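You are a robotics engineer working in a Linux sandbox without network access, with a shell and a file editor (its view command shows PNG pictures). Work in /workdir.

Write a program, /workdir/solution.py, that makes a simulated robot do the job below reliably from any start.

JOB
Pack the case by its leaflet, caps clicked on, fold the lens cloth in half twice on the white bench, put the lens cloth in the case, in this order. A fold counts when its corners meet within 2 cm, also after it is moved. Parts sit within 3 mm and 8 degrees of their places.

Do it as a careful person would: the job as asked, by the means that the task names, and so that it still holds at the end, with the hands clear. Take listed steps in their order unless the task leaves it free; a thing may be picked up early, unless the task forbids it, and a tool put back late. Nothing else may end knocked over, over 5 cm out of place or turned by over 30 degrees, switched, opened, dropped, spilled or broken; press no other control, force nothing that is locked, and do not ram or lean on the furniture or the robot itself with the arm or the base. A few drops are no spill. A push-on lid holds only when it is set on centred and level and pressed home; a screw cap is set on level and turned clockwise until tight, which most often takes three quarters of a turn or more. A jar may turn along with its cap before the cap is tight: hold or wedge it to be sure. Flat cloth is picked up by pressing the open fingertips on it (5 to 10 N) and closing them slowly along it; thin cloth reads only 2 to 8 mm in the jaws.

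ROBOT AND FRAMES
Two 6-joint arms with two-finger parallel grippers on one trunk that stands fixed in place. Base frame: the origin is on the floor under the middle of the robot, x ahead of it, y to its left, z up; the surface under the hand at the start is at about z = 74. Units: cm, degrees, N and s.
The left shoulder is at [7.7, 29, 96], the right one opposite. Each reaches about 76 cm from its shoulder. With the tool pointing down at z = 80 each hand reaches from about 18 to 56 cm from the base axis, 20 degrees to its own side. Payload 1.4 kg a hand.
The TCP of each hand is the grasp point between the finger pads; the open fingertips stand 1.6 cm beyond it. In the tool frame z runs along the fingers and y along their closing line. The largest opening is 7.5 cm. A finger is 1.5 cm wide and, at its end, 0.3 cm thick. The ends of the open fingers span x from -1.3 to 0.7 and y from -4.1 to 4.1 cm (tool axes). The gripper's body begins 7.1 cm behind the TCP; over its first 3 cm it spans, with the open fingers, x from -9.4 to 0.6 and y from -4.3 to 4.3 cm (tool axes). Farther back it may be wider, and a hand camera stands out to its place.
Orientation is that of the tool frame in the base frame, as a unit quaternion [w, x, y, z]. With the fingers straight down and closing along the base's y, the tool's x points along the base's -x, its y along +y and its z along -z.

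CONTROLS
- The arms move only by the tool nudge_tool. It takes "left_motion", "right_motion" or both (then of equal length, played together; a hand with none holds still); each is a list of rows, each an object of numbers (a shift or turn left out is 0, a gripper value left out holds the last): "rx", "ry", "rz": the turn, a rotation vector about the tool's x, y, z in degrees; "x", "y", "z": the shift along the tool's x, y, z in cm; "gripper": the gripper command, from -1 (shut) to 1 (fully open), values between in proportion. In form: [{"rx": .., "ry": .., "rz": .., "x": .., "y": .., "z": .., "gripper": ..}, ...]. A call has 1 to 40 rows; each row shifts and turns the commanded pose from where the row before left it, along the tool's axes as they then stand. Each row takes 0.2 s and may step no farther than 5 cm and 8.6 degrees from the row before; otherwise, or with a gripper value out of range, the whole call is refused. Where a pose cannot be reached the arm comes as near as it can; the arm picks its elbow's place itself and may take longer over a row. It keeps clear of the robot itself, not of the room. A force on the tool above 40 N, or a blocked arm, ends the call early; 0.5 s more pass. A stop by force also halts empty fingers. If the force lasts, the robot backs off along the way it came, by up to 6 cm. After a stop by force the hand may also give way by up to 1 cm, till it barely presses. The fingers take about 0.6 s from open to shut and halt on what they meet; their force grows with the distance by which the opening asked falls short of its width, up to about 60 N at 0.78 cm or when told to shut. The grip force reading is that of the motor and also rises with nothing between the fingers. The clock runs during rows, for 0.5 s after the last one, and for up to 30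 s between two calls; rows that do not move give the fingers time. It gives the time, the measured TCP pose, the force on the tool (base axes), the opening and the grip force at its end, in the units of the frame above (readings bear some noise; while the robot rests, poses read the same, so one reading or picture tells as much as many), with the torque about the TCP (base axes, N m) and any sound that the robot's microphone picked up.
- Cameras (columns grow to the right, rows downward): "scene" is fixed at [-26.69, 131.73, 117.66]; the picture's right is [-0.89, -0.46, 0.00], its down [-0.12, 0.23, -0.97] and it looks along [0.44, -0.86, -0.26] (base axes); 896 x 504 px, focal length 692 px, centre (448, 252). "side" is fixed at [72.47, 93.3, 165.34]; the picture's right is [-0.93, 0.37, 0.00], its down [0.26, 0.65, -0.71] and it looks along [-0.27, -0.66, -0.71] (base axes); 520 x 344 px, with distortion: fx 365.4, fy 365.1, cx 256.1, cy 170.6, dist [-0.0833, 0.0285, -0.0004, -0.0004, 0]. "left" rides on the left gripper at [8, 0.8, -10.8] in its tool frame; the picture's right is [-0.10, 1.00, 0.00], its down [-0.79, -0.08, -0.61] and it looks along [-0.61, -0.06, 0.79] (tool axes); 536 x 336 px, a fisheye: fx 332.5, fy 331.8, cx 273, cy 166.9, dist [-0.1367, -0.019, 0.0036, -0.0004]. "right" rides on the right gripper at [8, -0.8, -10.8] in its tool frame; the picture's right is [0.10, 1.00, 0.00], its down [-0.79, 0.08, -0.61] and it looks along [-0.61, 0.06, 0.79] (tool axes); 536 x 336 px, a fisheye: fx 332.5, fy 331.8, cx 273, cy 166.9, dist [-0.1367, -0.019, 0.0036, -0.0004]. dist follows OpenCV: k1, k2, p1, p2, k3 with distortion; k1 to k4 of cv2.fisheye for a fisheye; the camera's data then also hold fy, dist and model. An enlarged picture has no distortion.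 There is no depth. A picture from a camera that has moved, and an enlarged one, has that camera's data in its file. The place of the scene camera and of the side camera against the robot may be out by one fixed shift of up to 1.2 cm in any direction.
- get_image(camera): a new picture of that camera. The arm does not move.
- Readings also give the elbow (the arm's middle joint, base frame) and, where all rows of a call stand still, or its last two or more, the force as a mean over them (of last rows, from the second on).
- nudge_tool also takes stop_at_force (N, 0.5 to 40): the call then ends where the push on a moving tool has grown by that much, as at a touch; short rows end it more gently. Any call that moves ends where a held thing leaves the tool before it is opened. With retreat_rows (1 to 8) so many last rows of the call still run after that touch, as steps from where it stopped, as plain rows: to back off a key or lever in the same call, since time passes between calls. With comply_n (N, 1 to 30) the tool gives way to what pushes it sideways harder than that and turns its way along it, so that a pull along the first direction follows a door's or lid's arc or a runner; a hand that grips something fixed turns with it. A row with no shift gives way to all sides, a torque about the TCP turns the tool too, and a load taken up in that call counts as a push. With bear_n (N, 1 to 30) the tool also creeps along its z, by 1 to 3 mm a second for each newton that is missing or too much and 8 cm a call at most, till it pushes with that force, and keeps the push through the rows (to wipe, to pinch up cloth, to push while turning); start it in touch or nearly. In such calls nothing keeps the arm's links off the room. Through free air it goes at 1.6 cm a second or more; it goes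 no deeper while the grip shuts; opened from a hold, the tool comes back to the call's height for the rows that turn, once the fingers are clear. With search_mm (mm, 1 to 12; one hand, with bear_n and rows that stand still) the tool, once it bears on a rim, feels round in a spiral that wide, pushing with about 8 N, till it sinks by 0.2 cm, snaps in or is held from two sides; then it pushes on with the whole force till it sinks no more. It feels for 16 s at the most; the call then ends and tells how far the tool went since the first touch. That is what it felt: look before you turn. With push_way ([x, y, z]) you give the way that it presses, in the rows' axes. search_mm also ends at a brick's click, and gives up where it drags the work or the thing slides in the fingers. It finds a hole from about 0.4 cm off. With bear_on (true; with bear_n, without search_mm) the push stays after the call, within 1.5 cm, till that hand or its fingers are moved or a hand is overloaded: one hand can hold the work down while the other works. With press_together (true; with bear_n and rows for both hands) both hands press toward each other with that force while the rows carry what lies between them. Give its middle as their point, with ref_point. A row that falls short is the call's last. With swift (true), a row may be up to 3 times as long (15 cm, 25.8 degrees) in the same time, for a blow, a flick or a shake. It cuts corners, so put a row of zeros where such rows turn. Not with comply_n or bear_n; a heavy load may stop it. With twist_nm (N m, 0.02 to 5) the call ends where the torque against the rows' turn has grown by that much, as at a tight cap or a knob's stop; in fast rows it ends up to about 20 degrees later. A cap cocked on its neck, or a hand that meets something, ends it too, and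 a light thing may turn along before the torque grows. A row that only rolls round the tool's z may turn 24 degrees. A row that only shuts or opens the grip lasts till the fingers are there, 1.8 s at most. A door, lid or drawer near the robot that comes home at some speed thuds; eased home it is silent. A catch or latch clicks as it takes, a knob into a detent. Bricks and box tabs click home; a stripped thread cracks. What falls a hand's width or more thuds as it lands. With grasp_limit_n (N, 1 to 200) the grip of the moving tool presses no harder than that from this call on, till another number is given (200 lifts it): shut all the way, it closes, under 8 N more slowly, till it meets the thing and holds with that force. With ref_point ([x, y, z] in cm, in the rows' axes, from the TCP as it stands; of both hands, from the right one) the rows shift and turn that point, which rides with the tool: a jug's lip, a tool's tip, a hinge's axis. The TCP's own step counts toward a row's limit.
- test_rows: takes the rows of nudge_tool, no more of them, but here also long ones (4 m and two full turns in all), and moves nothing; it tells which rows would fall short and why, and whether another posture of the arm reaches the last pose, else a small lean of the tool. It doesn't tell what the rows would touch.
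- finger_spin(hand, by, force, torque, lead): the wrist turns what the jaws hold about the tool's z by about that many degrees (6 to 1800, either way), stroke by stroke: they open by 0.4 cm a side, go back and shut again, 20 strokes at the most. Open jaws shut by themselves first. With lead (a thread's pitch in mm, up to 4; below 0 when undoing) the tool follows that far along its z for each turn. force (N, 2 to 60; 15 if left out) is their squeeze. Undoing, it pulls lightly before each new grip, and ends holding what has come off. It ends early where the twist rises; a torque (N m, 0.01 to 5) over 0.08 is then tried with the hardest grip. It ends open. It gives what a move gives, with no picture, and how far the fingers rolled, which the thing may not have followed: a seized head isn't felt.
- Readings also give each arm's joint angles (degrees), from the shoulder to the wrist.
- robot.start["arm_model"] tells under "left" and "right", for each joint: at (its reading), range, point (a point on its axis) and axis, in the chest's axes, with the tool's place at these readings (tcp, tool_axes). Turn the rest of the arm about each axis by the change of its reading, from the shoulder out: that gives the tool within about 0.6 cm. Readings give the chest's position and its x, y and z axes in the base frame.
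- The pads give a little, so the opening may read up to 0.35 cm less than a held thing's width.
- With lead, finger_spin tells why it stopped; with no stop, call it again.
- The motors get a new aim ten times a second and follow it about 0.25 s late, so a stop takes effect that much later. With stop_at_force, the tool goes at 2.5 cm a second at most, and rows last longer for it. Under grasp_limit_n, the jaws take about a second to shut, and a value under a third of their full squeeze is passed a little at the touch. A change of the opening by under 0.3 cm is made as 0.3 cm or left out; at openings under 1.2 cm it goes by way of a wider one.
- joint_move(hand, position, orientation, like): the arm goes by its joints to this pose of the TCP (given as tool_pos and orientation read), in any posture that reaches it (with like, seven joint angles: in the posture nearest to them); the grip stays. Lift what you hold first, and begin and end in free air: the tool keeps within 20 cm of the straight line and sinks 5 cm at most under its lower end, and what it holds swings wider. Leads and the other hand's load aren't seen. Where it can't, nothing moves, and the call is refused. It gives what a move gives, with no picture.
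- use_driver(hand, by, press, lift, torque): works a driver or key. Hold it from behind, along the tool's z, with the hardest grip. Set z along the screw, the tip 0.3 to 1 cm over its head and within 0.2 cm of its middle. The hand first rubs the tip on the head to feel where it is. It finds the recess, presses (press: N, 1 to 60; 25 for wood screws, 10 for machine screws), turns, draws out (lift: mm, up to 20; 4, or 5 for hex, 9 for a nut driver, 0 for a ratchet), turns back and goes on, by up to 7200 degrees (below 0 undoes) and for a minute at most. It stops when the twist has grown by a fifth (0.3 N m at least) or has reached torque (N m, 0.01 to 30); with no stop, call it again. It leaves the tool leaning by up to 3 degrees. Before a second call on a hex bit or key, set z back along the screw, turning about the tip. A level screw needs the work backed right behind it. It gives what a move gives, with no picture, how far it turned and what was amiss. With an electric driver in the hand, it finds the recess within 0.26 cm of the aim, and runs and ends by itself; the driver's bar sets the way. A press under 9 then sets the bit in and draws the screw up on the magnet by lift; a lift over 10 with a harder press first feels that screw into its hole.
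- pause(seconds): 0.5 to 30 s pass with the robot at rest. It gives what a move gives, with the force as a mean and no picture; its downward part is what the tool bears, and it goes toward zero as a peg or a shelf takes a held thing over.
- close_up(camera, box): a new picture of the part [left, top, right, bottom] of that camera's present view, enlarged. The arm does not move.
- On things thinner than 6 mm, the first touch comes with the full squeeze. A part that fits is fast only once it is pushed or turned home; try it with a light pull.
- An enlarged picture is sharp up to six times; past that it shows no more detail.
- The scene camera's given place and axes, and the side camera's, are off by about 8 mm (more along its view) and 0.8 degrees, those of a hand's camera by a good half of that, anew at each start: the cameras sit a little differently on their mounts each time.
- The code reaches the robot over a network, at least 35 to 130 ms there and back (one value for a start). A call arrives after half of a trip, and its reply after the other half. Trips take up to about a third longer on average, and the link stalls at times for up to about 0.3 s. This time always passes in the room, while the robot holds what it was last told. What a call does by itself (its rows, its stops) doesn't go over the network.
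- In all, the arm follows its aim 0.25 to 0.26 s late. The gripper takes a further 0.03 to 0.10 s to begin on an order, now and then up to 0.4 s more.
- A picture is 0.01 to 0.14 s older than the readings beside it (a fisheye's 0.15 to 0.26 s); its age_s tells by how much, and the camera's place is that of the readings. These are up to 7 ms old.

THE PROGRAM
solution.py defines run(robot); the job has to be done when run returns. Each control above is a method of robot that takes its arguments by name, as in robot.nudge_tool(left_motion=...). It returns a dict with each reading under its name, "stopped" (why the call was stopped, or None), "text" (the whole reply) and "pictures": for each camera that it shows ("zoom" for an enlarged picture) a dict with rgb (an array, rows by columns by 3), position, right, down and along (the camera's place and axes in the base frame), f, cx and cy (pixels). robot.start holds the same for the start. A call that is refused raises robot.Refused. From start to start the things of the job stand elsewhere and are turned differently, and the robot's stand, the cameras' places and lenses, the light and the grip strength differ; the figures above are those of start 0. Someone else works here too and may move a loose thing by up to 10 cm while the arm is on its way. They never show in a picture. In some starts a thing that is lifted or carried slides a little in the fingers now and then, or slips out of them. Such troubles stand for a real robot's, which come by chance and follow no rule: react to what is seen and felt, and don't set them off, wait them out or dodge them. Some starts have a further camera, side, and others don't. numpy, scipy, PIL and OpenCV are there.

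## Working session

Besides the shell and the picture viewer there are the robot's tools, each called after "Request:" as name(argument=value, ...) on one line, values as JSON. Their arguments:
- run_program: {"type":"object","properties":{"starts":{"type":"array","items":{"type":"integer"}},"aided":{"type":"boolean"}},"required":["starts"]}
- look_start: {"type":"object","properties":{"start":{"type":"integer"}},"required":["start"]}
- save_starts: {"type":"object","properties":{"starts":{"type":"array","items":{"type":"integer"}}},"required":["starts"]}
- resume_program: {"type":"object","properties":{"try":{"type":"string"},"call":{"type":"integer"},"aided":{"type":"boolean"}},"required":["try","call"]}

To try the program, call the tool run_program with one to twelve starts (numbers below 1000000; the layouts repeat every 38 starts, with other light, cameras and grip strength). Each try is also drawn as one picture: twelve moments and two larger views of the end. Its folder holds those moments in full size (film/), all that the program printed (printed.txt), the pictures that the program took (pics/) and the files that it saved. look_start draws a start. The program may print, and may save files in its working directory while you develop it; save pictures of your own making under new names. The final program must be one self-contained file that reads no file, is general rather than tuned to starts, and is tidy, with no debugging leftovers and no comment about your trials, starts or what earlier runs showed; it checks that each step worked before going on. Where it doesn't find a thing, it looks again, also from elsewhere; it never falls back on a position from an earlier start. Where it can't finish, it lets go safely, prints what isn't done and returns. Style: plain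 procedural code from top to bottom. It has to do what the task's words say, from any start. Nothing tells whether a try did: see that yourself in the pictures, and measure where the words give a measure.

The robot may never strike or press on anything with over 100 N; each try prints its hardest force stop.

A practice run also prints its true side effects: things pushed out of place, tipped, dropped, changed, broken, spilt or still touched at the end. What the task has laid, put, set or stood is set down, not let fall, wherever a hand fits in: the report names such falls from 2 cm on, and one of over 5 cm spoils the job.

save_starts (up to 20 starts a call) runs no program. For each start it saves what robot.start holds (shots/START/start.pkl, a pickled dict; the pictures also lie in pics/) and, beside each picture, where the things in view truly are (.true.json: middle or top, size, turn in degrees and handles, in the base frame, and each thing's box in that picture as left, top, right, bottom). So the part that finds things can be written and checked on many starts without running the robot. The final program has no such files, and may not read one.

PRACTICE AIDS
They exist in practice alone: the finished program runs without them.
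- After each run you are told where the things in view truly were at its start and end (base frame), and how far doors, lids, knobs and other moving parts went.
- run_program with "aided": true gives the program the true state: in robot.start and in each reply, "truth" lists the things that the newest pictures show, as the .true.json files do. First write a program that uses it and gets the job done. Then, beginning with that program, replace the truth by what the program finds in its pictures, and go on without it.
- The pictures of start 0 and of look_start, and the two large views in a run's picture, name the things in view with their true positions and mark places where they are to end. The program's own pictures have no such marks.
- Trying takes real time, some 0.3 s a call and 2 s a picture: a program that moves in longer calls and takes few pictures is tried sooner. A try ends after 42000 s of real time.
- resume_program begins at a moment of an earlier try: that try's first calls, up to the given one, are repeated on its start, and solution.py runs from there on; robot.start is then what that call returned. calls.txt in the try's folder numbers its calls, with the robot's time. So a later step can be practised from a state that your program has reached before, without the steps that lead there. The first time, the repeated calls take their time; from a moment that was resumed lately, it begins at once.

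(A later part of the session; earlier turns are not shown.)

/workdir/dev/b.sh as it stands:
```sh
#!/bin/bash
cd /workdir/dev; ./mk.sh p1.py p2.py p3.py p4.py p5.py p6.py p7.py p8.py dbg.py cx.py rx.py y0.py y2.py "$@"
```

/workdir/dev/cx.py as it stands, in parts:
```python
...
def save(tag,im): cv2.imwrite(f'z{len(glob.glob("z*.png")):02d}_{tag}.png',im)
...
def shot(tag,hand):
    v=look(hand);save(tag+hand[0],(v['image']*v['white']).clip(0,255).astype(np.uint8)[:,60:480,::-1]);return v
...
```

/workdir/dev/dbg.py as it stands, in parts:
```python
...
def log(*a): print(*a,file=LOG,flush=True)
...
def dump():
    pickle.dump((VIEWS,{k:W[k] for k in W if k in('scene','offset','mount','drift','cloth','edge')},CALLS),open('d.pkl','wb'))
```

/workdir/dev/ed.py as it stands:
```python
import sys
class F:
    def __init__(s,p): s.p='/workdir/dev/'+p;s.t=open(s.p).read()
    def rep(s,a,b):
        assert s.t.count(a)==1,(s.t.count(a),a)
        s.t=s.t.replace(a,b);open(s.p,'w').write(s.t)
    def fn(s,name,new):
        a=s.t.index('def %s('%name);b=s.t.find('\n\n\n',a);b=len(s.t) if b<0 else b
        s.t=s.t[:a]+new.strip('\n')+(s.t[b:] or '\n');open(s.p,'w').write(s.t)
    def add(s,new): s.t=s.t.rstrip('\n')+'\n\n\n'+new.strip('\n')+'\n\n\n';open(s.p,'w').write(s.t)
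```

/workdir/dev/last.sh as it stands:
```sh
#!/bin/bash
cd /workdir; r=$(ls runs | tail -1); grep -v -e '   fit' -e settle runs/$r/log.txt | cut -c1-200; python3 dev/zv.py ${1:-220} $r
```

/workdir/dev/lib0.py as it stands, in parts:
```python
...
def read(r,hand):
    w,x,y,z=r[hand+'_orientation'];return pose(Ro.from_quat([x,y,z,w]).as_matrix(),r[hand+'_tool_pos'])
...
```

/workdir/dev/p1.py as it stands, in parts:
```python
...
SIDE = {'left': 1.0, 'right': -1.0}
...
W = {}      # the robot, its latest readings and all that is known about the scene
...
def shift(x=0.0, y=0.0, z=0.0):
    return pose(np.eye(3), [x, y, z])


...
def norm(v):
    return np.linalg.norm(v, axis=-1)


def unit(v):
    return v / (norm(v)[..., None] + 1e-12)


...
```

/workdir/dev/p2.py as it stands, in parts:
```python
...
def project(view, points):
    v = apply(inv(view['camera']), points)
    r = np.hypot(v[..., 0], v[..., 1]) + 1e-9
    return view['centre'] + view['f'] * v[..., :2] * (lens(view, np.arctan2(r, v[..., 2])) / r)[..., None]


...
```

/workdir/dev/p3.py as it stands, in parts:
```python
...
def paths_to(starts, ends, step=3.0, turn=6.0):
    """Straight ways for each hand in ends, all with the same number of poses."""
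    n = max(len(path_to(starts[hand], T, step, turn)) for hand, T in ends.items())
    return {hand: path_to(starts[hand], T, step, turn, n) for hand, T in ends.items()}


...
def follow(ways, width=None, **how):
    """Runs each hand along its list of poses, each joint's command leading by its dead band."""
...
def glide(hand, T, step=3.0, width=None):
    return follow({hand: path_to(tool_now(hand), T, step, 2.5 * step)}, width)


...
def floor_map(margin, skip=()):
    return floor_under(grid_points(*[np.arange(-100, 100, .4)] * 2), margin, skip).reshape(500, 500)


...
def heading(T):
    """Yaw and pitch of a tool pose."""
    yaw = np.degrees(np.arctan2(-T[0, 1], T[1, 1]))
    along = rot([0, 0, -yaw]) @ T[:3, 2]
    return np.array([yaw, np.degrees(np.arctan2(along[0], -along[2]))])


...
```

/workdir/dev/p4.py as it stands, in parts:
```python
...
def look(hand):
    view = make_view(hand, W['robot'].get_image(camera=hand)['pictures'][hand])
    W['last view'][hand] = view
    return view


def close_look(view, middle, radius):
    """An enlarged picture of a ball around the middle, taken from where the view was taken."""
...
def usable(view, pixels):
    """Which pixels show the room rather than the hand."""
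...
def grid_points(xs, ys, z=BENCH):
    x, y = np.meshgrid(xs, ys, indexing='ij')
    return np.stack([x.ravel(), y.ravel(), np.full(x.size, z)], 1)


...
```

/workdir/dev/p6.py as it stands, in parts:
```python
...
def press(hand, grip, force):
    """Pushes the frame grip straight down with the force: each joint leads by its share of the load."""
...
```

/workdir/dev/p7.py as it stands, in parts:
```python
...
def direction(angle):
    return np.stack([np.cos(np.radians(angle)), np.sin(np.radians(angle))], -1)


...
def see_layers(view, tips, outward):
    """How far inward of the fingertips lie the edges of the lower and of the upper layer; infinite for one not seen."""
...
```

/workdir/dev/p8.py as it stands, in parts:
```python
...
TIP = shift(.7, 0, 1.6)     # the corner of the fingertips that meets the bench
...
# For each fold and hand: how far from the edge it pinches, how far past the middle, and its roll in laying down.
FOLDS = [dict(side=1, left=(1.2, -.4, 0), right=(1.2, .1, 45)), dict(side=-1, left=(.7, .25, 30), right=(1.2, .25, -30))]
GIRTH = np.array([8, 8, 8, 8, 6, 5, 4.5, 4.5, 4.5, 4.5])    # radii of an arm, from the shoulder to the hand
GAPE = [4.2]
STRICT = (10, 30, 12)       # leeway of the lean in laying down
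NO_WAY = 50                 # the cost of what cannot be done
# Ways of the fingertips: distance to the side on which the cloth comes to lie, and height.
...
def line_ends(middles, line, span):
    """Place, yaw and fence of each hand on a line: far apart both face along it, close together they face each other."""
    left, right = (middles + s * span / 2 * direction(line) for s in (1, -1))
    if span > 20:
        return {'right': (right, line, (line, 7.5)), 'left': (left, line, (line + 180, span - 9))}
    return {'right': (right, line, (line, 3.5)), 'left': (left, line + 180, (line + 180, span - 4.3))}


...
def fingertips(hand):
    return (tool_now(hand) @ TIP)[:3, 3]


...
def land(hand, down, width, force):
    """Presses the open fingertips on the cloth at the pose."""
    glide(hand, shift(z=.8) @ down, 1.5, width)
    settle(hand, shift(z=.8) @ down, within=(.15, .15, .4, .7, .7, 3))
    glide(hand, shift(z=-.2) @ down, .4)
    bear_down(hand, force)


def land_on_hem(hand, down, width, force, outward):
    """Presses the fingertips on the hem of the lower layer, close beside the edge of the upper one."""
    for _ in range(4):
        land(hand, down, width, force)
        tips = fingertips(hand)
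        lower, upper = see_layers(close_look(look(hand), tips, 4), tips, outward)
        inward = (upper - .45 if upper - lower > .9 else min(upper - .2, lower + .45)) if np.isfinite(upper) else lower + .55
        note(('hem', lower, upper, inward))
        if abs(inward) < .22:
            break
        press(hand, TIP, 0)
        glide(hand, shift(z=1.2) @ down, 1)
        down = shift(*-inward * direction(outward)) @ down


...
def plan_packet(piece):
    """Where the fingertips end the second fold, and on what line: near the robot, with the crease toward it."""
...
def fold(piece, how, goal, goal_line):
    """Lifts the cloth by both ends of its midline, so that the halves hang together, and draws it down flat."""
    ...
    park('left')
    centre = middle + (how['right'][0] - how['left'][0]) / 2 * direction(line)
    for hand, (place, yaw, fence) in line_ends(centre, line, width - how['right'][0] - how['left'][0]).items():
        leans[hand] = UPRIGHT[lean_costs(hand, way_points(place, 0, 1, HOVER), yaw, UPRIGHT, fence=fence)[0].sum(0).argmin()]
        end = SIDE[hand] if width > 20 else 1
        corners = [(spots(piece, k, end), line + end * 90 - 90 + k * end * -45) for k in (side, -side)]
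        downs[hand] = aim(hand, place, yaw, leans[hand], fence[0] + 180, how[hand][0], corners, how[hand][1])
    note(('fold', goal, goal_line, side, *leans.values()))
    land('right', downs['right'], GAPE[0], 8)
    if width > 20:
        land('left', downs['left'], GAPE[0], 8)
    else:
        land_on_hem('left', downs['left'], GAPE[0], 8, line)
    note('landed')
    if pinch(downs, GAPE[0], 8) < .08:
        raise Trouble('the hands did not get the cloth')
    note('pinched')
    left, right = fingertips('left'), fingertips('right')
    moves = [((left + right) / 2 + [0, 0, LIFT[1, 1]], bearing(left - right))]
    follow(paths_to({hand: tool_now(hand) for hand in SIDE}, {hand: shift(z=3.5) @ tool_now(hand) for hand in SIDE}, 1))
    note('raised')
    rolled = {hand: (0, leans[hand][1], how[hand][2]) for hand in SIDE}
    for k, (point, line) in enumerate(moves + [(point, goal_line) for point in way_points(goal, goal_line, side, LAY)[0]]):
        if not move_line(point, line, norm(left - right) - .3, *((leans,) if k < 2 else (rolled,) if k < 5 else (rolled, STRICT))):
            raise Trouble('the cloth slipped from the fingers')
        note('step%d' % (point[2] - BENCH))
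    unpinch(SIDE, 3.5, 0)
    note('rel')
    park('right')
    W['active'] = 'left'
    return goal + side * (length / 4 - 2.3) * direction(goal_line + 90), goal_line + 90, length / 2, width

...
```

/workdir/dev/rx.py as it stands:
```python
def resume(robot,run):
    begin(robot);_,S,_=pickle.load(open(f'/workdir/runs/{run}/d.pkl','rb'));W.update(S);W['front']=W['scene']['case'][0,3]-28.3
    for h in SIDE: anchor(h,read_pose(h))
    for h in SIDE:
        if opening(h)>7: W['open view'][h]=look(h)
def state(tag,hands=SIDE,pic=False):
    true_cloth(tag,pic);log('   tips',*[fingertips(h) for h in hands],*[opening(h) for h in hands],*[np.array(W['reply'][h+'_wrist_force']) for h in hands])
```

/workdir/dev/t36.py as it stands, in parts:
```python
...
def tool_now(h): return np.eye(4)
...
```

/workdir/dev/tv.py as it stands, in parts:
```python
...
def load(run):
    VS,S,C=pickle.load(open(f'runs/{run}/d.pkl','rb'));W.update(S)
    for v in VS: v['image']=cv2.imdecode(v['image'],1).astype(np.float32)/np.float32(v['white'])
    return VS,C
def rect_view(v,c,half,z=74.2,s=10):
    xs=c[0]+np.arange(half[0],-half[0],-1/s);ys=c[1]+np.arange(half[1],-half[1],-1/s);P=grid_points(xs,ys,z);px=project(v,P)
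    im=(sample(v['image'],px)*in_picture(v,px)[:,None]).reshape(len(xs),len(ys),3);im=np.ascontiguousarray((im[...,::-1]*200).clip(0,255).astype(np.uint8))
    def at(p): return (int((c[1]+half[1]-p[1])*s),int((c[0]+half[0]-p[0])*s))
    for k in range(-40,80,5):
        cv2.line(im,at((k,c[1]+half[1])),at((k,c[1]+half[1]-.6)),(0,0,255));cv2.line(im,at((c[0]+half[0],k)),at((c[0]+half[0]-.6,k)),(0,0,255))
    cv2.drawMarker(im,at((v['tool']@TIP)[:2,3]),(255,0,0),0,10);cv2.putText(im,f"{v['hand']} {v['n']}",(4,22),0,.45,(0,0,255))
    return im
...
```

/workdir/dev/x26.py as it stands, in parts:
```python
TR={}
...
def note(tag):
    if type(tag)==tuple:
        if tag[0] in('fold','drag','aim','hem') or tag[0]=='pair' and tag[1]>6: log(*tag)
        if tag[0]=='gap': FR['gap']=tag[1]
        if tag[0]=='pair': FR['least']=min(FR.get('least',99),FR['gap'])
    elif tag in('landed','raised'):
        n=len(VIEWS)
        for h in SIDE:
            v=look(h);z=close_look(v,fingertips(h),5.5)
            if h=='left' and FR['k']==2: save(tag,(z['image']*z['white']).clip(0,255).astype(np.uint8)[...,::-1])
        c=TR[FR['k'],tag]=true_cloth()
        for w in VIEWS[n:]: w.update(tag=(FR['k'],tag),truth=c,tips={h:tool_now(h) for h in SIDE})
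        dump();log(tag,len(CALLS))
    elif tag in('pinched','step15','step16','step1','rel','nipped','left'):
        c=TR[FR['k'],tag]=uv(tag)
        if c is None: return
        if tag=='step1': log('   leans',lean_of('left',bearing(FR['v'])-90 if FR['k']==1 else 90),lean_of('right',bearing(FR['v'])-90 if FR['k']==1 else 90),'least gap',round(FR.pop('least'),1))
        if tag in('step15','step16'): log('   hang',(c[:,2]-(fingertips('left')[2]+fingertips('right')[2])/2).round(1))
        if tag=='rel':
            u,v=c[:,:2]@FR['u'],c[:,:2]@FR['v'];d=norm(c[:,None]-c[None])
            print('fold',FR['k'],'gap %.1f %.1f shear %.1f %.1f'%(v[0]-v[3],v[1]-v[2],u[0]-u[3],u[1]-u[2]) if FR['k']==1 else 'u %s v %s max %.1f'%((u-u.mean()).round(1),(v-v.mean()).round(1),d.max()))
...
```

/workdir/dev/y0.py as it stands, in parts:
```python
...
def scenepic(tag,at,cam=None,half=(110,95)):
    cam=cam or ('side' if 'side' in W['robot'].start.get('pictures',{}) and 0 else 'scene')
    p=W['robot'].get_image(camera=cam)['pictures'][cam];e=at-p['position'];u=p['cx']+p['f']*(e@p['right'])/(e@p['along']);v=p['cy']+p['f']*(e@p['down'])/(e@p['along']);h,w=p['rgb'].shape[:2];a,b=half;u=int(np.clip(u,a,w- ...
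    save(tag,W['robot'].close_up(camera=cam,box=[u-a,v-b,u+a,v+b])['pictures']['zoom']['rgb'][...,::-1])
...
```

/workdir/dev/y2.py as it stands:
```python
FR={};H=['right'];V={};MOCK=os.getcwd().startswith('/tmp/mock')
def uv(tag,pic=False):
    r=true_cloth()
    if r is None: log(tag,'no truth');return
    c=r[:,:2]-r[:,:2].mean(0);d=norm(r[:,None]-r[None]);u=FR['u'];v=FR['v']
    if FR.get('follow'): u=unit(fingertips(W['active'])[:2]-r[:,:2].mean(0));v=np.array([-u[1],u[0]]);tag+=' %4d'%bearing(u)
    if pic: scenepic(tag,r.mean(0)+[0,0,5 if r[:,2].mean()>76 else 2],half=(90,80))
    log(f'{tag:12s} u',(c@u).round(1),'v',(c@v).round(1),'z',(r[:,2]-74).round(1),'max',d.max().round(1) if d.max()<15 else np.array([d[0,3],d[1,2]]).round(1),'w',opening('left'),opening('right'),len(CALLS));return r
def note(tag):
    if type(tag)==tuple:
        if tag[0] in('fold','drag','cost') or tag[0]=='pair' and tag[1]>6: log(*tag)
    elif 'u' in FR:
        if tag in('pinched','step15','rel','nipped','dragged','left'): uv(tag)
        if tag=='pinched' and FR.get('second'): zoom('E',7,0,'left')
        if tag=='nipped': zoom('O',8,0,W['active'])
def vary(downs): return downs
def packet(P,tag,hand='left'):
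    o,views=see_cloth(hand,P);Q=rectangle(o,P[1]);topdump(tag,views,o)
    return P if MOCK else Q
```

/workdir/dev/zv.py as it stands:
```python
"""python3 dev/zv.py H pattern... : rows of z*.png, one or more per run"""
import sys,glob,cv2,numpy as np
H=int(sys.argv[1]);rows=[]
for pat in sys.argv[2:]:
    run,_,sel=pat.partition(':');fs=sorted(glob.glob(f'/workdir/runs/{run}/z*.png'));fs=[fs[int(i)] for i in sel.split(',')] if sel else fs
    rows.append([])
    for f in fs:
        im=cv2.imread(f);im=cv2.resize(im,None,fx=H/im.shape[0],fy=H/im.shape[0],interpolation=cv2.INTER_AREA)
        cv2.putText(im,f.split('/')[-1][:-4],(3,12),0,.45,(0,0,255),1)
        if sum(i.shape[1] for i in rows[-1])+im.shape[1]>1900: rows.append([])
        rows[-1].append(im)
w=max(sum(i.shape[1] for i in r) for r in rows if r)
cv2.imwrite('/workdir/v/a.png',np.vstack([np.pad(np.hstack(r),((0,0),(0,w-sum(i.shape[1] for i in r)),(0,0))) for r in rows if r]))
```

View /workdir/v/a.png

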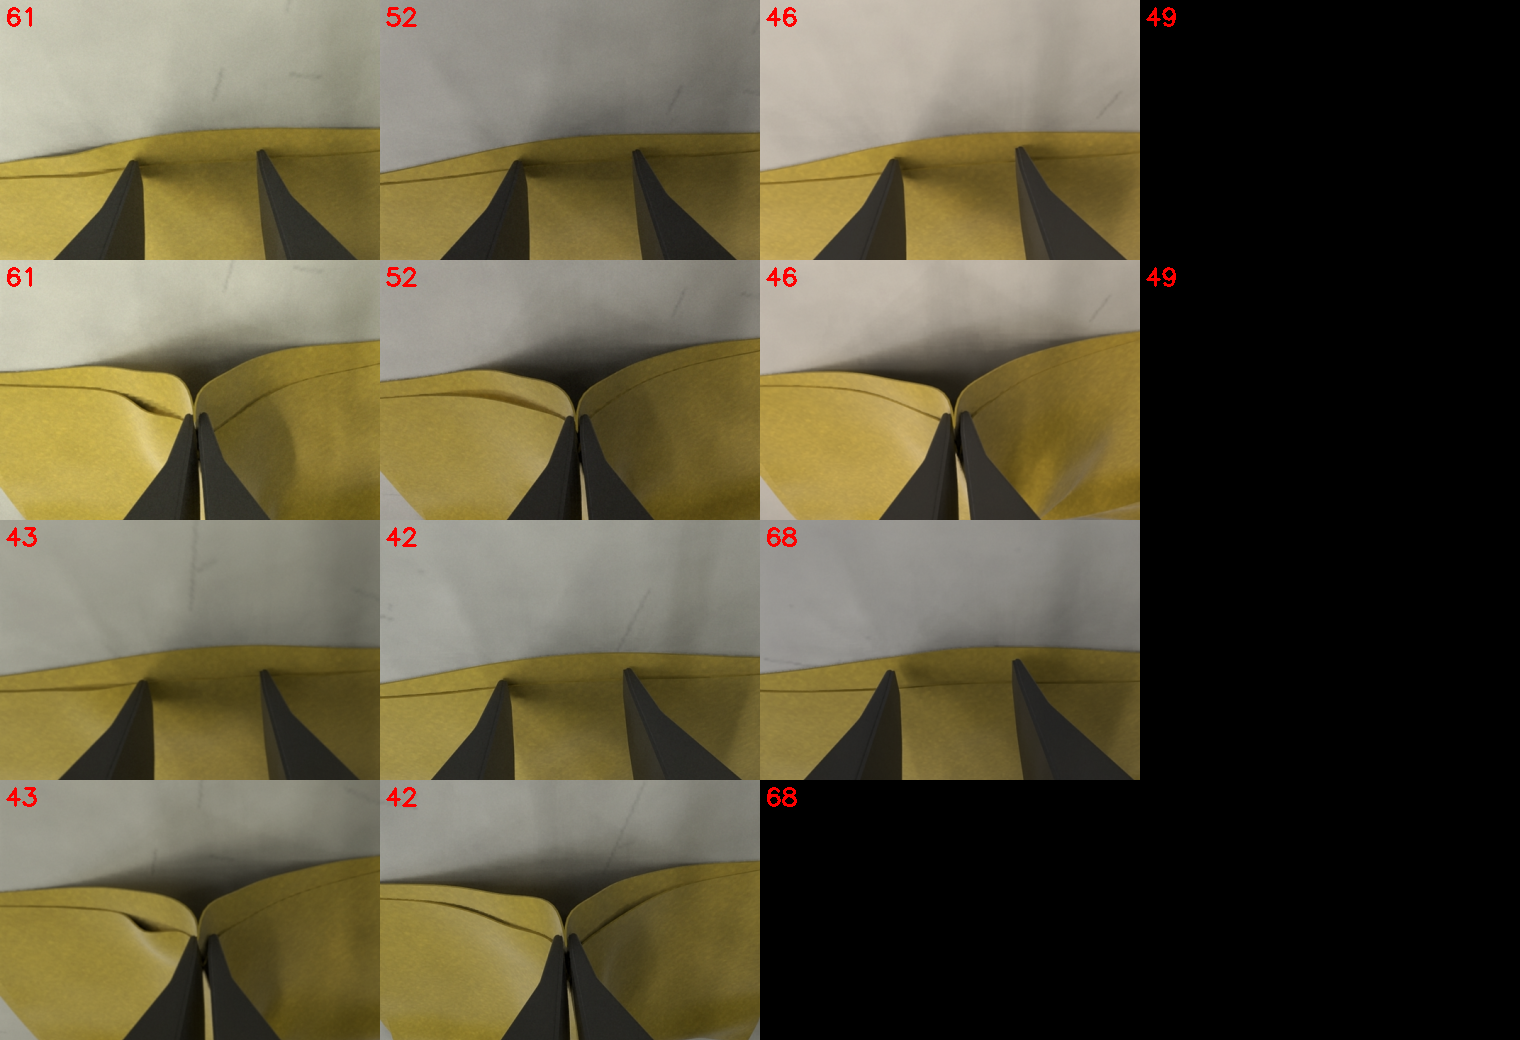

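```bash
cd /workdir; for s in 42 43 46 52 61; do echo == $s; grep -e '^rel' -e '^pinched' -e '^step' runs/056_start$s/log.txt | tail -5 | cut -c1-110; done; grep -e '^fold' -e '^aim' -e STRIP -e '  !' runs/056_start49/log.txt runs/056_start68/log.txt | cut -c1-260 | sed 's/runs.056_start//' | awk 'NR<16'
```

```text
== 42
rel          u [-14.3  13.9  14.3 -13.8] v [-0.3  0.6  0.7 -1. ] z [0.2 0.2 0.1 0.1] max [0.9 0.4] w 3.57 3.61
pinched      u [ 12.9 -12.4 -12.5  12.1] v [-0.6  0.3  1.  -0.6] z [0.2 0.2 0.1 0.1] max [0.8 0.7] w 0.21 0.21
step15       u [ 2.6 -2.  -2.2  1.4] v [ 0.3 -0.2  0.2 -0.3] z [4.3 5.  4.3 4. ] max 4.8 w 0.21 0.21 135
step1        u [ 0.8 -2.3  0.7  0.8] v [ 0.4 -0.7  0.9 -0.5] z [0.4 0.  0.1 0.2] max 3.4 w 0.21 0.21 141
rel          u [ 0.8 -2.3  0.7  0.9] v [ 0.5 -0.7  0.8 -0.6] z [0.4 0.  0.1 0.2] max 3.4 w 3.59 3.59 143
== 43
rel          u [-14.3  13.9  14.3 -13.9] v [-0.1  0.3  0.5 -0.7] z [0.2 0.2 0.1 0.1] max [0.8 0.4] w 3.35 3.58
pinched      u [ 12.4 -11.9 -12.3  11.9] v [-2.6  2.1  2.7 -2.3] z [0.2 0.2 0.1 0.1] max [0.6 0.7] w 0.39 0.28
step15       u [ 0.9 -2.4  0.5  1.2] v [ 0.8  0.7 -1.5  0. ] z [4.2 5.2 3.2 4. ] max 4.2 w 0.39 0.26 143
step1        u [ 0.6 -1.6  0.7  0.2] v [-0.2  0.2 -0.4  0.2] z [0.3 0.1 0.1 0.2] max 2.4 w 0.39 0.16 149
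rel          u [ 0.6 -1.6  0.7  0.3] v [ 0.   0.2 -0.5  0.2] z [0.3 0.1 0.1 0.2] max 2.4 w 3.59 3.55 151
== 46
rel          u [-14.4  13.8  14.4 -13.8] v [ 0.   0.3  0.2 -0.6] z [0.2 0.1 0.1 0.1] max [0.9 0.6] w 3.59 3.59
pinched      u [ 12.7 -12.1 -12.8  12.1] v [ 0.6 -0.6 -0.3  0.1] z [0.2 0.2 0.1 0.1] max [0.8 0.8] w 0.35 0.27
step15       u [ 0.2 -0.8 -0.7  1.2] v [-1.2 -0.3 -0.1  1.6] z [3.7 4.2 3.4 4.1] max 3.0 w 0.35 0.2 152
step1        u [ 0.3 -0.9  0.3  0.2] v [-1.5 -0.  -0.   1.6] z [0.4 0.1 0.1 0.1] max 3.1 w 0.35 0.2 158
rel          u [ 0.3 -0.9  0.3  0.2] v [-1.5 -0.1 -0.1  1.5] z [0.4 0.1 0.1 0.1] max 3.0 w 3.35 3.59 160
== 52
rel          u [-14.3  13.8  14.3 -13.7] v [-0.2  0.7  0.5 -1. ] z [0.2 0.1 0.1 0.1] max [0.9 0.6] w 3.57 3.57
pinched      u [ 12.7 -12.5 -12.3  12. ] v [-2.   1.4  2.6 -1.8] z [0.2 0.2 0.1 0.1] max [0.7 1.2] w 0.2 0.17 
step15       u [ 1.3 -2.3  0.5  0.6] v [-0.5  0.7  0.2 -0.2] z [3.6 4.3 3.2 3.6] max 3.9 w 0.2 0.17 138
step1        u [ 0.5 -1.   0.5  0.2] v [-0.4  0.1 -0.1  0.6] z [0.3 0.1 0.1 0.2] max 1.6 w 0.2 0.17 144
rel          u [ 0.5 -1.1  0.4  0.2] v [-0.4  0.1 -0.1  0.6] z [0.3 0.1 0.1 0.2] max 1.7 w 3.6 3.57 146
== 61
rel          u [-14.3  13.9  14.2 -13.8] v [-0.5  0.7  0.8 -1. ] z [0.2 0.2 0.1 0.1] max [0.7 0.4] w 3.59 3.57
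pinched      u [ 12.2 -11.9 -12.3  11.9] v [-2.7  2.1  2.7 -2.2] z [0.1 0.2 0.1 0.1] max [0.5 0.7] w 0.19 0.17
step15       u [ 1.4 -3.1  0.3  1.4] v [-0.1  0.6  0.6 -1. ] z [3.9 5.3 3.6 3.4] max 5.1 w 0.19 0.17 132
step1        u [ 0.2 -1.2  0.3  0.6] v [ 0.3  0.2  0.5 -1.1] z [0.4 0.1 0.1 0.2] max 2.2 w 0.19 0.17 138
rel          u [ 0.2 -1.1  0.3  0.6] v [ 0.3  0.2  0.5 -1.1] z [0.4 0.1 0.1 0.2] max 2.1 w 3.59 3.57 140
49/log.txt:aim right [62.58  4.72] [34.39 10.92] 0.40801939338053356 [0.12 0.41]
49/log.txt:aim left [66.46 31.32] [39.52 37.28] 0.3291854292311124 [0.15 0.33]
49/log.txt:fold [46.75 11.27] 0 1 [ 0. 35.  0.] [ 0. 15.  0.]
49/log.txt:STRIP call 86 (array([46.72, 17.05]), 88.24659729003906, 13.983011245727539, 28.256933212280273)
49/log.txt:aim right [33.01 25.55] [62.58 24.25] 0.6410524123195167 [1.08 0.64]
49/log.txt:aim left [33.19 24.14] [61.25 23.11] -0.2967687153920761 [ 0.55 -0.3 ]
49/log.txt:fold [29.99 10.  ] 90 -1 [ 0. 35.  0.] [ 0. 15.  0.]
49/log.txt:   ! 113 stopped in row 2 (left hand): the force on the tool passed its limit at 40 N (the readings are from after the stop); the commanded pose is now the measured one stopped in row 2 (left hand): the force on the tool passed its lim
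68/log.txt:aim right [65.    7.83] [37.96 -1.68] None [-0.85 -0.  ]
68/log.txt:aim left [53.85 32.88] [27.77 23.96] 0.3518237327612892 [0.43 0.35]
68/log.txt:fold [47.    9.15] 0 1 [-12.  35.   0.] [0. 5. 0.]
68/log.txt:STRIP call 85 (array([46.49, 14.57]), 89.43830108642578, 13.91352367401123, 28.429983139038086)
68/log.txt:aim right [32.94 22.59] [62.61 21.01] 0.7924080501442907 [1.46 0.79]
68/log.txt:aim left [32.95 21.62] [60.57 20.24] -0.6421029552951969 [ 0.45 -0.64]
68/log.txt:fold [30.19  8.  ] 90 -1 [ 0. 35.  0.] [ 0. 15.  0.]
```

```bash
cd /workdir/dev; python3 - <<'E'
from tv import *
for s,ns in ((68,(138,150)),(49,(104,106,108,109,110,111,112,113))):
    VS,C=load('056_start%d'%s)
    for n in ns:
        c=C[n-1]
        if c is None: continue
        W['reply']=c
        print(s,n,[l[:330] for l in c['text'].split('\n') if 'row' in l],np.array(c['left_joint angles']),fingertips('left'),fingertips('right'),heading(tool_now('left')),heading(tool_now('right')),c['left_wrist_force'],c['right_wrist_force'])
E
cd ..; python3 -c "
import cv2,glob
f=sorted(glob.glob('runs/056_start49/film/*'));print(f[-4:]);im=cv2.imread(f[-1]);print(im.shape);cv2.imwrite('v/a.png',im)"
```

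```text
68 138 ['left hand out of reach, approached as far as the arm can: row 2 (row 2: the arm would meet the other arm; short by 0.7 cm and 1.0 degrees)'] [ 13.1  45.    0.   92.   40.3  76.3 -76.1] [46.64 20.8  74.18] [48.16  9.19 74.21] [-89.66  11.89] [89.48 35.86] [0.1, 6.3, -7.9] [0.4, -3.6, 11.8]
68 150 ['left hand out of reach, approached as far as the arm can: row 2 (row 2: the arm would meet the other arm; short by 0.6 cm and 1.0 degrees)'] [ 13.1  45.1   0.   91.6  41.1  77.2 -76. ] [46.58 21.06 74.33] [48.15  9.22 74.22] [-89.61  11.  ] [89.45 35.59] [-5.9, 6.4, -7.0] [-0.1, -3.2, 11.1]
49 104 [] [  9.7  45.1   0.   87.5  47.3  75.6 -86.2] [47.51 23.67 75.97] [47.64 11.85 74.23] [-92.23  15.79] [87.79 34.97] [-1.7, 6.6, 13.5] [0.0, -0.9, 10.3]
49 106 [] [  9.8  45.    0.   87.8  47.   75.7 -86.1] [47.49 23.62 75.95] [47.63 11.86 74.22] [-92.22  15.71] [87.87 34.94] [3.3, 9.6, 16.1] [-3.2, -3.0, 9.5]
49 108 [] [  9.3  45.3   0.   88.2  46.7  73.9 -86. ] [47.23 23.46 75.64] [47.62 11.87 74.23] [-91.68  17.42] [88.12 35.05] [1.6, 6.8, 15.3] [-3.0, -1.8, 10.0]
49 111 [] [  9.3  45.2   0.   88.1  46.6  73.9 -86.1] [47.33 23.44 75.71] [47.62 11.87 74.23] [-91.65  17.5 ] [88.12 35.05] [2.5, 4.7, 7.4] [-1.3, -3.1, 9.8]
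49 112 [] [  9.4  45.2   0.   88.2  46.7  74.2 -85.6] [47.24 23.5  75.68] [47.63 11.88 74.23] [-91.27  17.09] [88.28 35.05] [1.8, 8.7, 13.3] [-1.8, -2.2, 9.5]
49 113 ['stopped in row 2 (left hand): the force on the tool passed its limit at 40 N (the readings are from after the stop); the commanded pose is now the measured one'] [  9.   47.    0.   89.7  44.5  76.2 -87. ] [46.69 24.52 73.78] [47.88 12.32 74.76] [-92.27  15.12] [88.39 36.57] [4.6, -0.8, 0.0] [3.4, 3.0, 0.3]
['runs/056_start49/film/08_144s.png', 'runs/056_start49/film/09_164s.png', 'runs/056_start49/film/10_209s.png', 'runs/056_start49/film/11_244s.png']
(400, 640, 3)
```

```bash
cd /workdir; grep -e '^raised' -e '^landed' -e '^fold' runs/056_start46/log.txt runs/056_start42/log.txt; for s in 46 42; do grep -n nudge runs/056_start$s/calls.txt | tail -22 | cut -d: -f2 | cut -d' ' -f1,2 | tr '\n' ';'; echo; done; cd dev; cat > t70.py <<'E'
from tv import *
ims=[]
for run in sys.argv[1:]:
    VS,C=load(run);TR=pickle.load(open(f'runs/{run}/tr.pkl','rb'));c=TR[2,'rel'];m=c.mean(0)[:2]-6.5
    vs=[v for v in VS[-3:] if v['dist'] is not None and 'tag' not in v]
    v=max(vs,key=lambda v:usable(v,project(v,grid_points(m[0]+np.arange(-8,9,2),m[1]+np.arange(-8,9,2)))).sum())
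    ims.append(rect_view(v,m,(10.5,10.5),74.4,18))
cv2.imwrite('v/a.png',np.hstack(ims))
E
python3 t70.py 056_start46 054_start30 056_start42 056_start43 054_start5
```

```text
runs/056_start46/log.txt:fold [45.75 17.16] 0 1 [ 0. 45.  0.] [ 0. 15.  0.]
runs/056_start46/log.txt:landed 76
runs/056_start46/log.txt:raised 84
runs/056_start46/log.txt:fold [35.05 22.  ] 90 -1 [-12.  45.   0.] [ 0. 15.  0.]
runs/056_start46/log.txt:landed 143
runs/056_start46/log.txt:raised 151
runs/056_start42/log.txt:fold [46.25 11.29] 0 1 [ 0. 35.  0.] [ 0. 15.  0.]
runs/056_start42/log.txt:landed 60
runs/056_start42/log.txt:raised 68
runs/056_start42/log.txt:fold [31.45 10.  ] 90 -1 [ 0. 35.  0.] [ 0. 15.  0.]
runs/056_start42/log.txt:landed 126
runs/056_start42/log.txt:raised 134
137 259.4;140 261.1;141 262.0;142 262.8;143 264.0;144 265.4;152 274.5;153 275.9;154 277.2;156 278.7;162 282.2;164 284.6;165 286.0;166 287.4;167 288.9;168 290.3;169 291.7;171 294.7;172 296.5;174 303.7;175 307.4;177 315.1;
124 232.4;125 233.6;126 235.0;127 236.4;135 246.5;136 247.9;137 249.9;139 251.4;145 254.5;147 256.6;148 258.9;149 260.4;150 261.9;151 263.3;152 264.8;154 267.8;155 269.6;157 276.4;158 285.1;160 286.7;162 287.8;164 289.0;
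```

View /workdir/v/a.png

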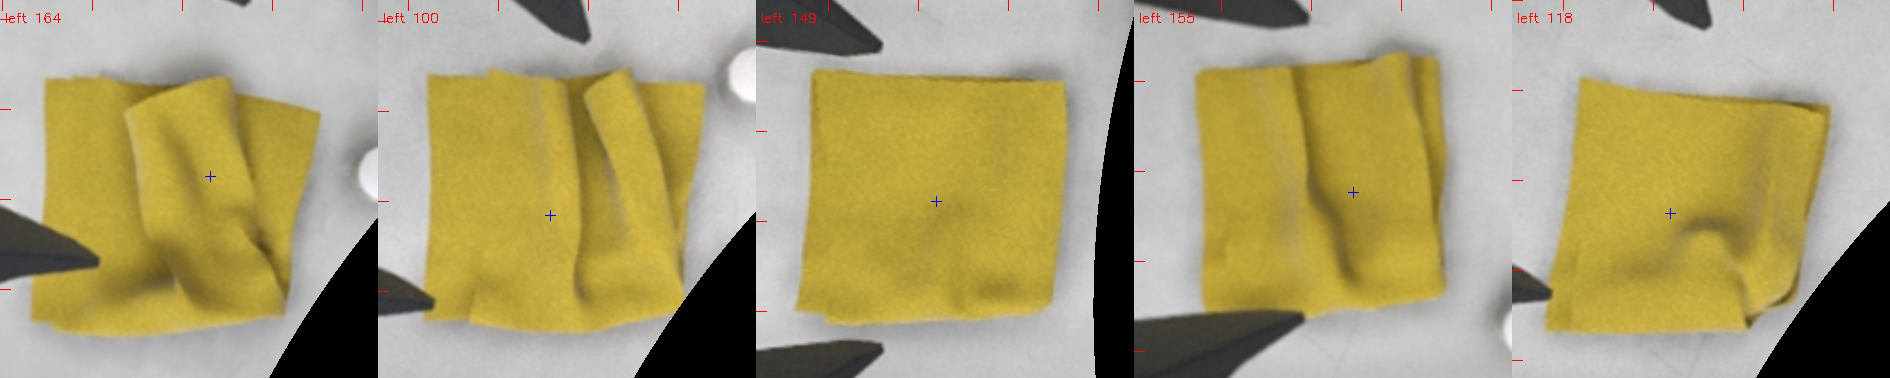

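```bash
cd /workdir/dev; cat > x27.py <<'E'
def note(tag): pass
def rs(robot):
    run,*opt=open('/workdir/dev/queue.txt').read().split();resume(robot,run);W['floor']=floor_map(1.5);FR.update(u=direction(0),v=direction(90));return [eval(o) for o in opt]
def run(robot):
    try:
        extra,=rs(robot);cams=[c for c in('scene','side') if c in W['robot'].start.get('pictures',{}) or c=='scene']
        left, right = fingertips('left'), fingertips('right');span=norm(left-right);log(span,heading(tool_now('left')),heading(tool_now('right')))
        S={h:tool_now(h) for h in SIDE};out=unit(left-right)
        for dz in (0,3,6,9,12):
            follow(paths_to({h:tool_now(h) for h in SIDE},{h:shift(*(SIDE[h]*extra/2*out))@shift(z=dz)@S[h] for h in SIDE},1))
            uv('z%d'%dz);log(norm(fingertips('left')-fingertips('right')));scenepic('z%d'%dz,np.r_[(left+right)[:2]/2,81],half=(95,60))
        for h in SIDE: shot('hang',h)
    except Exception: log(traceback.format_exc());print('FAILED',traceback.format_exc()[-100:])
E
./b.sh x27.py; echo "056_start46 -.3" > queue.txt
```

```text
(no output)
```

Request:
resume_program(try="056_start46", call=161, aided=true)

```text
start 46: the program ran to its end; ended at 289 s after 24 calls; force stops 0; side effects: ck cloth is still touched; picture: runs/057_start46/film.png
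truly, at the start (base frame, cm): polish tin middle [41.1, -10.8, 75.6], turned -3.0 degrees; eye loupe middle [34.8, -17.7, 75.8], turned 104.0 degrees; lens brush middle [42.3, -1.6, 77.8], turned 65.0 degrees; dust blower middle [47.3, -39.2, 78.6], turned 63.0 degrees; swab tube middle [33.3, -25.3, 77.5], turned -130.0 degrees; lens cleaner middle [42.4, -24.7, 78.1], turned -38.0 degrees; cleaner cap middle [41.7, 9.1, 75.3], turned -91.0 degrees; swab cap middle [32.6, 3.0, 74.7], turned 162.0 degrees; polish cap middle [43.9, -18.2, 74.6], turned 85.0 degrees; lens cloth middle [54.9, 33.3, 74.0], its own corners [[37.9, 45.0, 74.1], [43.1, 17.3, 74.1], [71.0, 22.0, 74.1], [65.9, 49.7, 74.1]], 100% lying open; white bench top [64.0, 8.5, 74.0], turned -90.0 degrees; case top [58.0, -15.9, 74.5], turned -90.0 degrees; blue case middle [58.0, -9.5, 75.2], turned -90.0 degrees
truly, at the end (base frame, cm): polish tin middle [41.1, -10.8, 75.6], turned -3.0 degrees; eye loupe middle [38.0, -23.2, 75.8], turned 106.0 degrees; lens brush middle [42.3, -1.6, 77.8], turned 65.0 degrees; dust blower middle [47.3, -39.2, 78.6], turned 63.0 degrees; swab tube middle [33.3, -25.3, 77.5], turned -130.0 degrees; lens cleaner middle [42.4, -24.7, 78.1], turned -38.0 degrees; cleaner cap middle [41.7, 9.1, 75.3], turned -91.0 degrees; swab cap middle [32.6, 3.0, 74.7], turned 162.0 degrees; polish cap middle [43.9, -18.2, 74.6], turned 85.0 degrees; lens cloth middle [46.2, 22.8, 83.5], its own corners [[47.0, 28.3, 76.5], [44.8, 28.2, 76.8], [46.3, 28.5, 76.3], [46.9, 29.7, 76.6]], 11% lying open; white bench top [64.0, 8.5, 74.0], turned -90.0 degrees; case top [58.0, -15.9, 74.5], turned -90.0 degrees; blue case middle [58.0, -9.5, 75.2], turned -90.0 degrees; leaflet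 middle [82.6, 0.2, 87.3], turned -95.0 degrees
```

```bash
cd /workdir; dev/last.sh 380
```

```text
11.741257021965122 [-90.03  15.17] [78.46 46.31]
z0           u [ 11.6 -11.3 -11.8  11.6] v [ 0.7 -0.6 -0.3  0.2] z [0.2 0.2 0.1 0.1] max [0.5 0.6] w 0.35 0.2 3
11.474370886749773
z3           u [  9.9  -9.6 -10.2   9.9] v [ 0.8 -0.7 -0.3  0.2] z [0.1 0.2 0.1 0.1] max [0.6 0.7] w 0.35 0.2 4
11.53329179989955
z6           u [ 6.8 -6.5 -7.   6.7] v [ 0.7 -0.8 -0.4  0.4] z [0.2 0.2 0.1 0.1] max 13.8 w 0.35 0.2 5
11.501198730244184
z9           u [ 3.9 -3.1 -3.4  2.7] v [-0.4 -0.6 -0.1  1.1] z [0.1 0.4 0.1 0.1] max 7.3 w 0.35 0.2 6
11.549121837882517
z12          u [ 0.6 -1.6  0.4  0.7] v [-0.4 -0.5 -0.3  1. ] z [2.5 2.8 2.3 2.6] max 2.8 w 0.35 0.2 7
11.537744612352604
```

View /workdir/v/a.png

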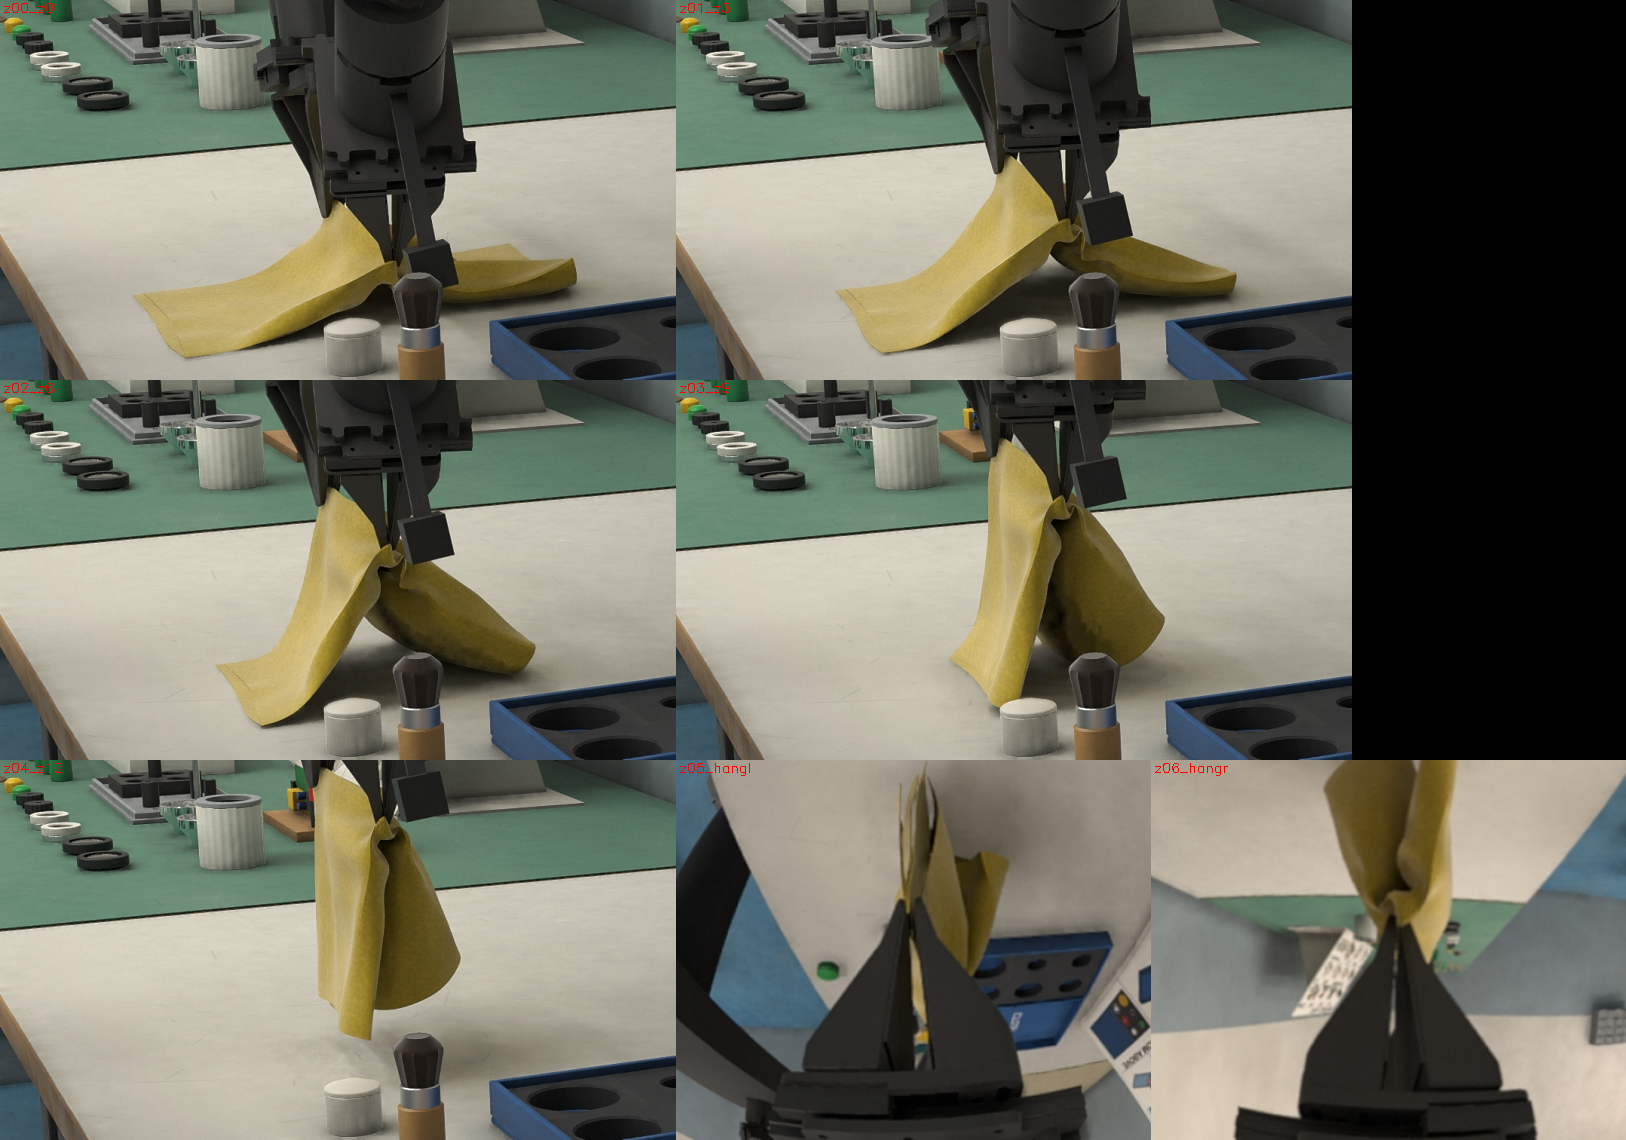

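```bash
cd /workdir/dev; cat > cn.py <<'E'
import sys,pickle,re,glob
def callno(run,tag):
    d='/workdir/runs/'+run;n=int([l for l in open(d+'/log.txt') if l.startswith(tag)][0].split()[2]);C=pickle.load(open(d+'/d.pkl','rb'))[2];t=[c for c in C[:n] if c][-1]['time_s']
    return min((abs(float(l.split()[1])-t),-int(l.split()[0])) for l in open(d+'/calls.txt') if l[0].isdigit() and 'nudge' in l)[1]*-1
if __name__=='__main__':
    for d in sorted(glob.glob(f'/workdir/runs/{sys.argv[1]}_*')):
        try: print(d.split('/')[-1],callno(d.split('/')[-1],sys.argv[2]),end='; ')
        except Exception as e: pass
E
python3 cn.py 056 STRIP; python3 - <<'E'
from ed import *
f=F('p8.py')
f.rep("""(line, 3.5)), 'left': (left, line + 180, (line + 180, span - 4.3))}""","""(line, 3.5)), 'left': (left, line + 180, (line + 180, 5.7))}""")
f.fn('land_on_hem','''
def land_on_edge(hand, down, width, force, outward):
    """Presses the fingertips on the very edge: on the crease, or on the lower layer's hem beside the upper layer."""
    for _ in range(4):
        land(hand, down, width, force)
        tips = fingertips(hand)
        lower, upper = see_layers(close_look(look(hand), tips, 4), tips, outward)
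        inward = lower + OPT['crease'] if hand == 'right' else max(upper - OPT['upper'], lower + .45) if upper < lower + 2.2 else lower + .6
        note(('hem', lower, upper, inward))
        if abs(inward) < .22:
            break
        press(hand, TIP, 0)
        glide(hand, shift(z=2) @ down, 1)
        down = shift(*-inward * direction(outward)) @ down
''')
f.rep("""    land('right', downs['right'], GAPE[0], 8)
    if width > 20:
        land('left', downs['left'], GAPE[0], 8)
    else:
        land_on_hem('left', downs['left'], GAPE[0], 8, line)
""","""    for hand, outward in (('right', line + 180), ('left', line)):
        if width > 20:
            land(hand, downs[hand], GAPE[0], 8)
        else:
            land_on_edge(hand, downs[hand], GAPE[0], 8, outward)
""")
f.rep("GAPE = [4.2]\n","GAPE = [4.2]\nOPT = dict(crease=.7, upper=.65, slack=.3)\n")
f.rep("norm(left - right) - .3, *((leans","norm(left - right) - OPT['slack'], *((leans")
f.rep("left=(.7, .25, 30), right=(1.2, .25, -30)","left=(.9, .25, 30), right=(.3, .25, -30)")
s=open('x26.py').read()
s=s[:s.index('def run(')].replace("if h=='left' and FR['k']==2: save(tag,","if FR['k']==2 and tag=='raised': save(tag+h[0],")
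s=s.replace("        if tag in('step15','step16'): log(","        if tag in('step15','step16') and FR['k']==2: scenepic('hang',fingertips('right')-[0,-3,6],half=(55,55))\n        if tag in('step15','step16'): log(")
open('y3.py','w').write(s)
s=open('x26.py').read();open('x26.py','w').write(s[s.index('def run('):])
open('x28.py','w').write('''def run(robot):
    L=open('/workdir/dev/queue.txt').read().strip().split('\\n');open('/workdir/dev/queue.txt','w').write('\\n'.join(L[1:]+L[:1]))
    run,*opt=L[0].split();log('again',L[0])
    try:
        resume(robot,run);W['floor']=floor_map(1.5);W['active']='left'
        for o in opt: exec(o)
        Q=eval([l for l in open(f'/workdir/runs/{run}/log.txt') if l.startswith('STRIP')][0].split(' ',3)[3].replace('array','np.array'))
        FR.update(u=direction(0),v=direction(90),k=2)
        Q=packet(fold(Q,FOLDS[1],*plan_packet(Q)),'packet');dump();log('PACKET call',len(CALLS),Q)
    except Exception: log(traceback.format_exc());print('FAILED',traceback.format_exc()[-100:])
    dump();pickle.dump(TR,open('tr.pkl','wb'))
''')
E
./b.sh y3.py x28.py; printf "056_start46\n056_start42\n056_start43\n056_start68\n" > queue.txt; grep -n "def resume" -A6 rx.py
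```

```text
056_start42 90; 056_start43 105; 056_start46 106; 056_start49 92; 056_start52 106; 056_start61 91; 056_start68 91; 1:def resume(robot,run):
2-    begin(robot);_,S,_=pickle.load(open(f'/workdir/runs/{run}/d.pkl','rb'));W.update(S);W['front']=W['scene']['case'][0,3]-28.3
3-    for h in SIDE: anchor(h,read_pose(h))
4-    for h in SIDE:
5-        if opening(h)>7: W['open view'][h]=look(h)
6-def state(tag,hands=SIDE,pic=False):
7-    true_cloth(tag,pic);log('   tips',*[fingertips(h) for h in hands],*[opening(h) for h in hands],*[np.array(W['reply'][h+'_wrist_force']) for h in hands])
```

```bash
cd /workdir/dev; sed -i "s/        if opening(h)>7: W\['open view'\]\[h\]=look(h)/        W['open view'][h]=look(h)/" rx.py; ./b.sh y3.py x28.py
```

```text
(no output)
```

Request:
resume_program(try="056_start46", call=106, aided=true)

```text
start 46: the program ran to its end; ended at 321 s after 76 calls; force stops 0; side effects: none; picture: runs/058_start46/film.png
truly, at the start (base frame, cm): polish tin middle [41.1, -10.8, 75.6], turned -3.0 degrees; eye loupe middle [34.8, -17.7, 75.8], turned 104.0 degrees; lens brush middle [42.3, -1.6, 77.8], turned 65.0 degrees; dust blower middle [47.3, -39.2, 78.6], turned 63.0 degrees; swab tube middle [33.3, -25.3, 77.5], turned -130.0 degrees; lens cleaner middle [42.4, -24.7, 78.1], turned -38.0 degrees; cleaner cap middle [41.7, 9.1, 75.3], turned -91.0 degrees; swab cap middle [32.6, 3.0, 74.7], turned 162.0 degrees; polish cap middle [43.9, -18.2, 74.6], turned 85.0 degrees; lens cloth middle [54.9, 33.3, 74.0], its own corners [[37.9, 45.0, 74.1], [43.1, 17.3, 74.1], [71.0, 22.0, 74.1], [65.9, 49.7, 74.1]], 100% lying open; white bench top [64.0, 8.5, 74.0], turned -90.0 degrees; case top [58.0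, -15.9, 74.5], turned -90.0 degrees; blue case middle [58.0, -9.5, 75.2], turned -90.0 degrees
truly, at the end (base frame, cm): polish tin middle [41.1, -10.8, 75.6], turned -3.0 degrees; eye loupe middle [38.0, -23.2, 75.8], turned 106.0 degrees; lens brush middle [42.3, -1.6, 77.8], turned 65.0 degrees; dust blower middle [47.3, -39.2, 78.6], turned 63.0 degrees; swab tube middle [33.3, -25.3, 77.5], turned -130.0 degrees; lens cleaner middle [42.4, -24.7, 78.1], turned -38.0 degrees; cleaner cap middle [41.7, 9.1, 75.3], turned -91.0 degrees; swab cap middle [32.6, 3.0, 74.7], turned 162.0 degrees; polish cap middle [43.9, -18.2, 74.6], turned 85.0 degrees; lens cloth middle [40.0, 21.1, 74.6], its own corners [[47.4, 26.8, 74.3], [46.0, 26.8, 74.1], [47.0, 27.2, 74.1], [47.3, 27.7, 74.2]], 27% lying open; white bench top [64.0, 8.5, 74.0], turned -90.0 degrees; case top [58.0, -15.9, 74.5], turned -90.0 degrees; blue case middle [58.0, -9.5, 75.2], turned -90.0 degrees
fold 2 u [ 0.5 -0.9  0.1  0.4] v [-0.3 -0.3  0.1  0.6] max 1.6
```

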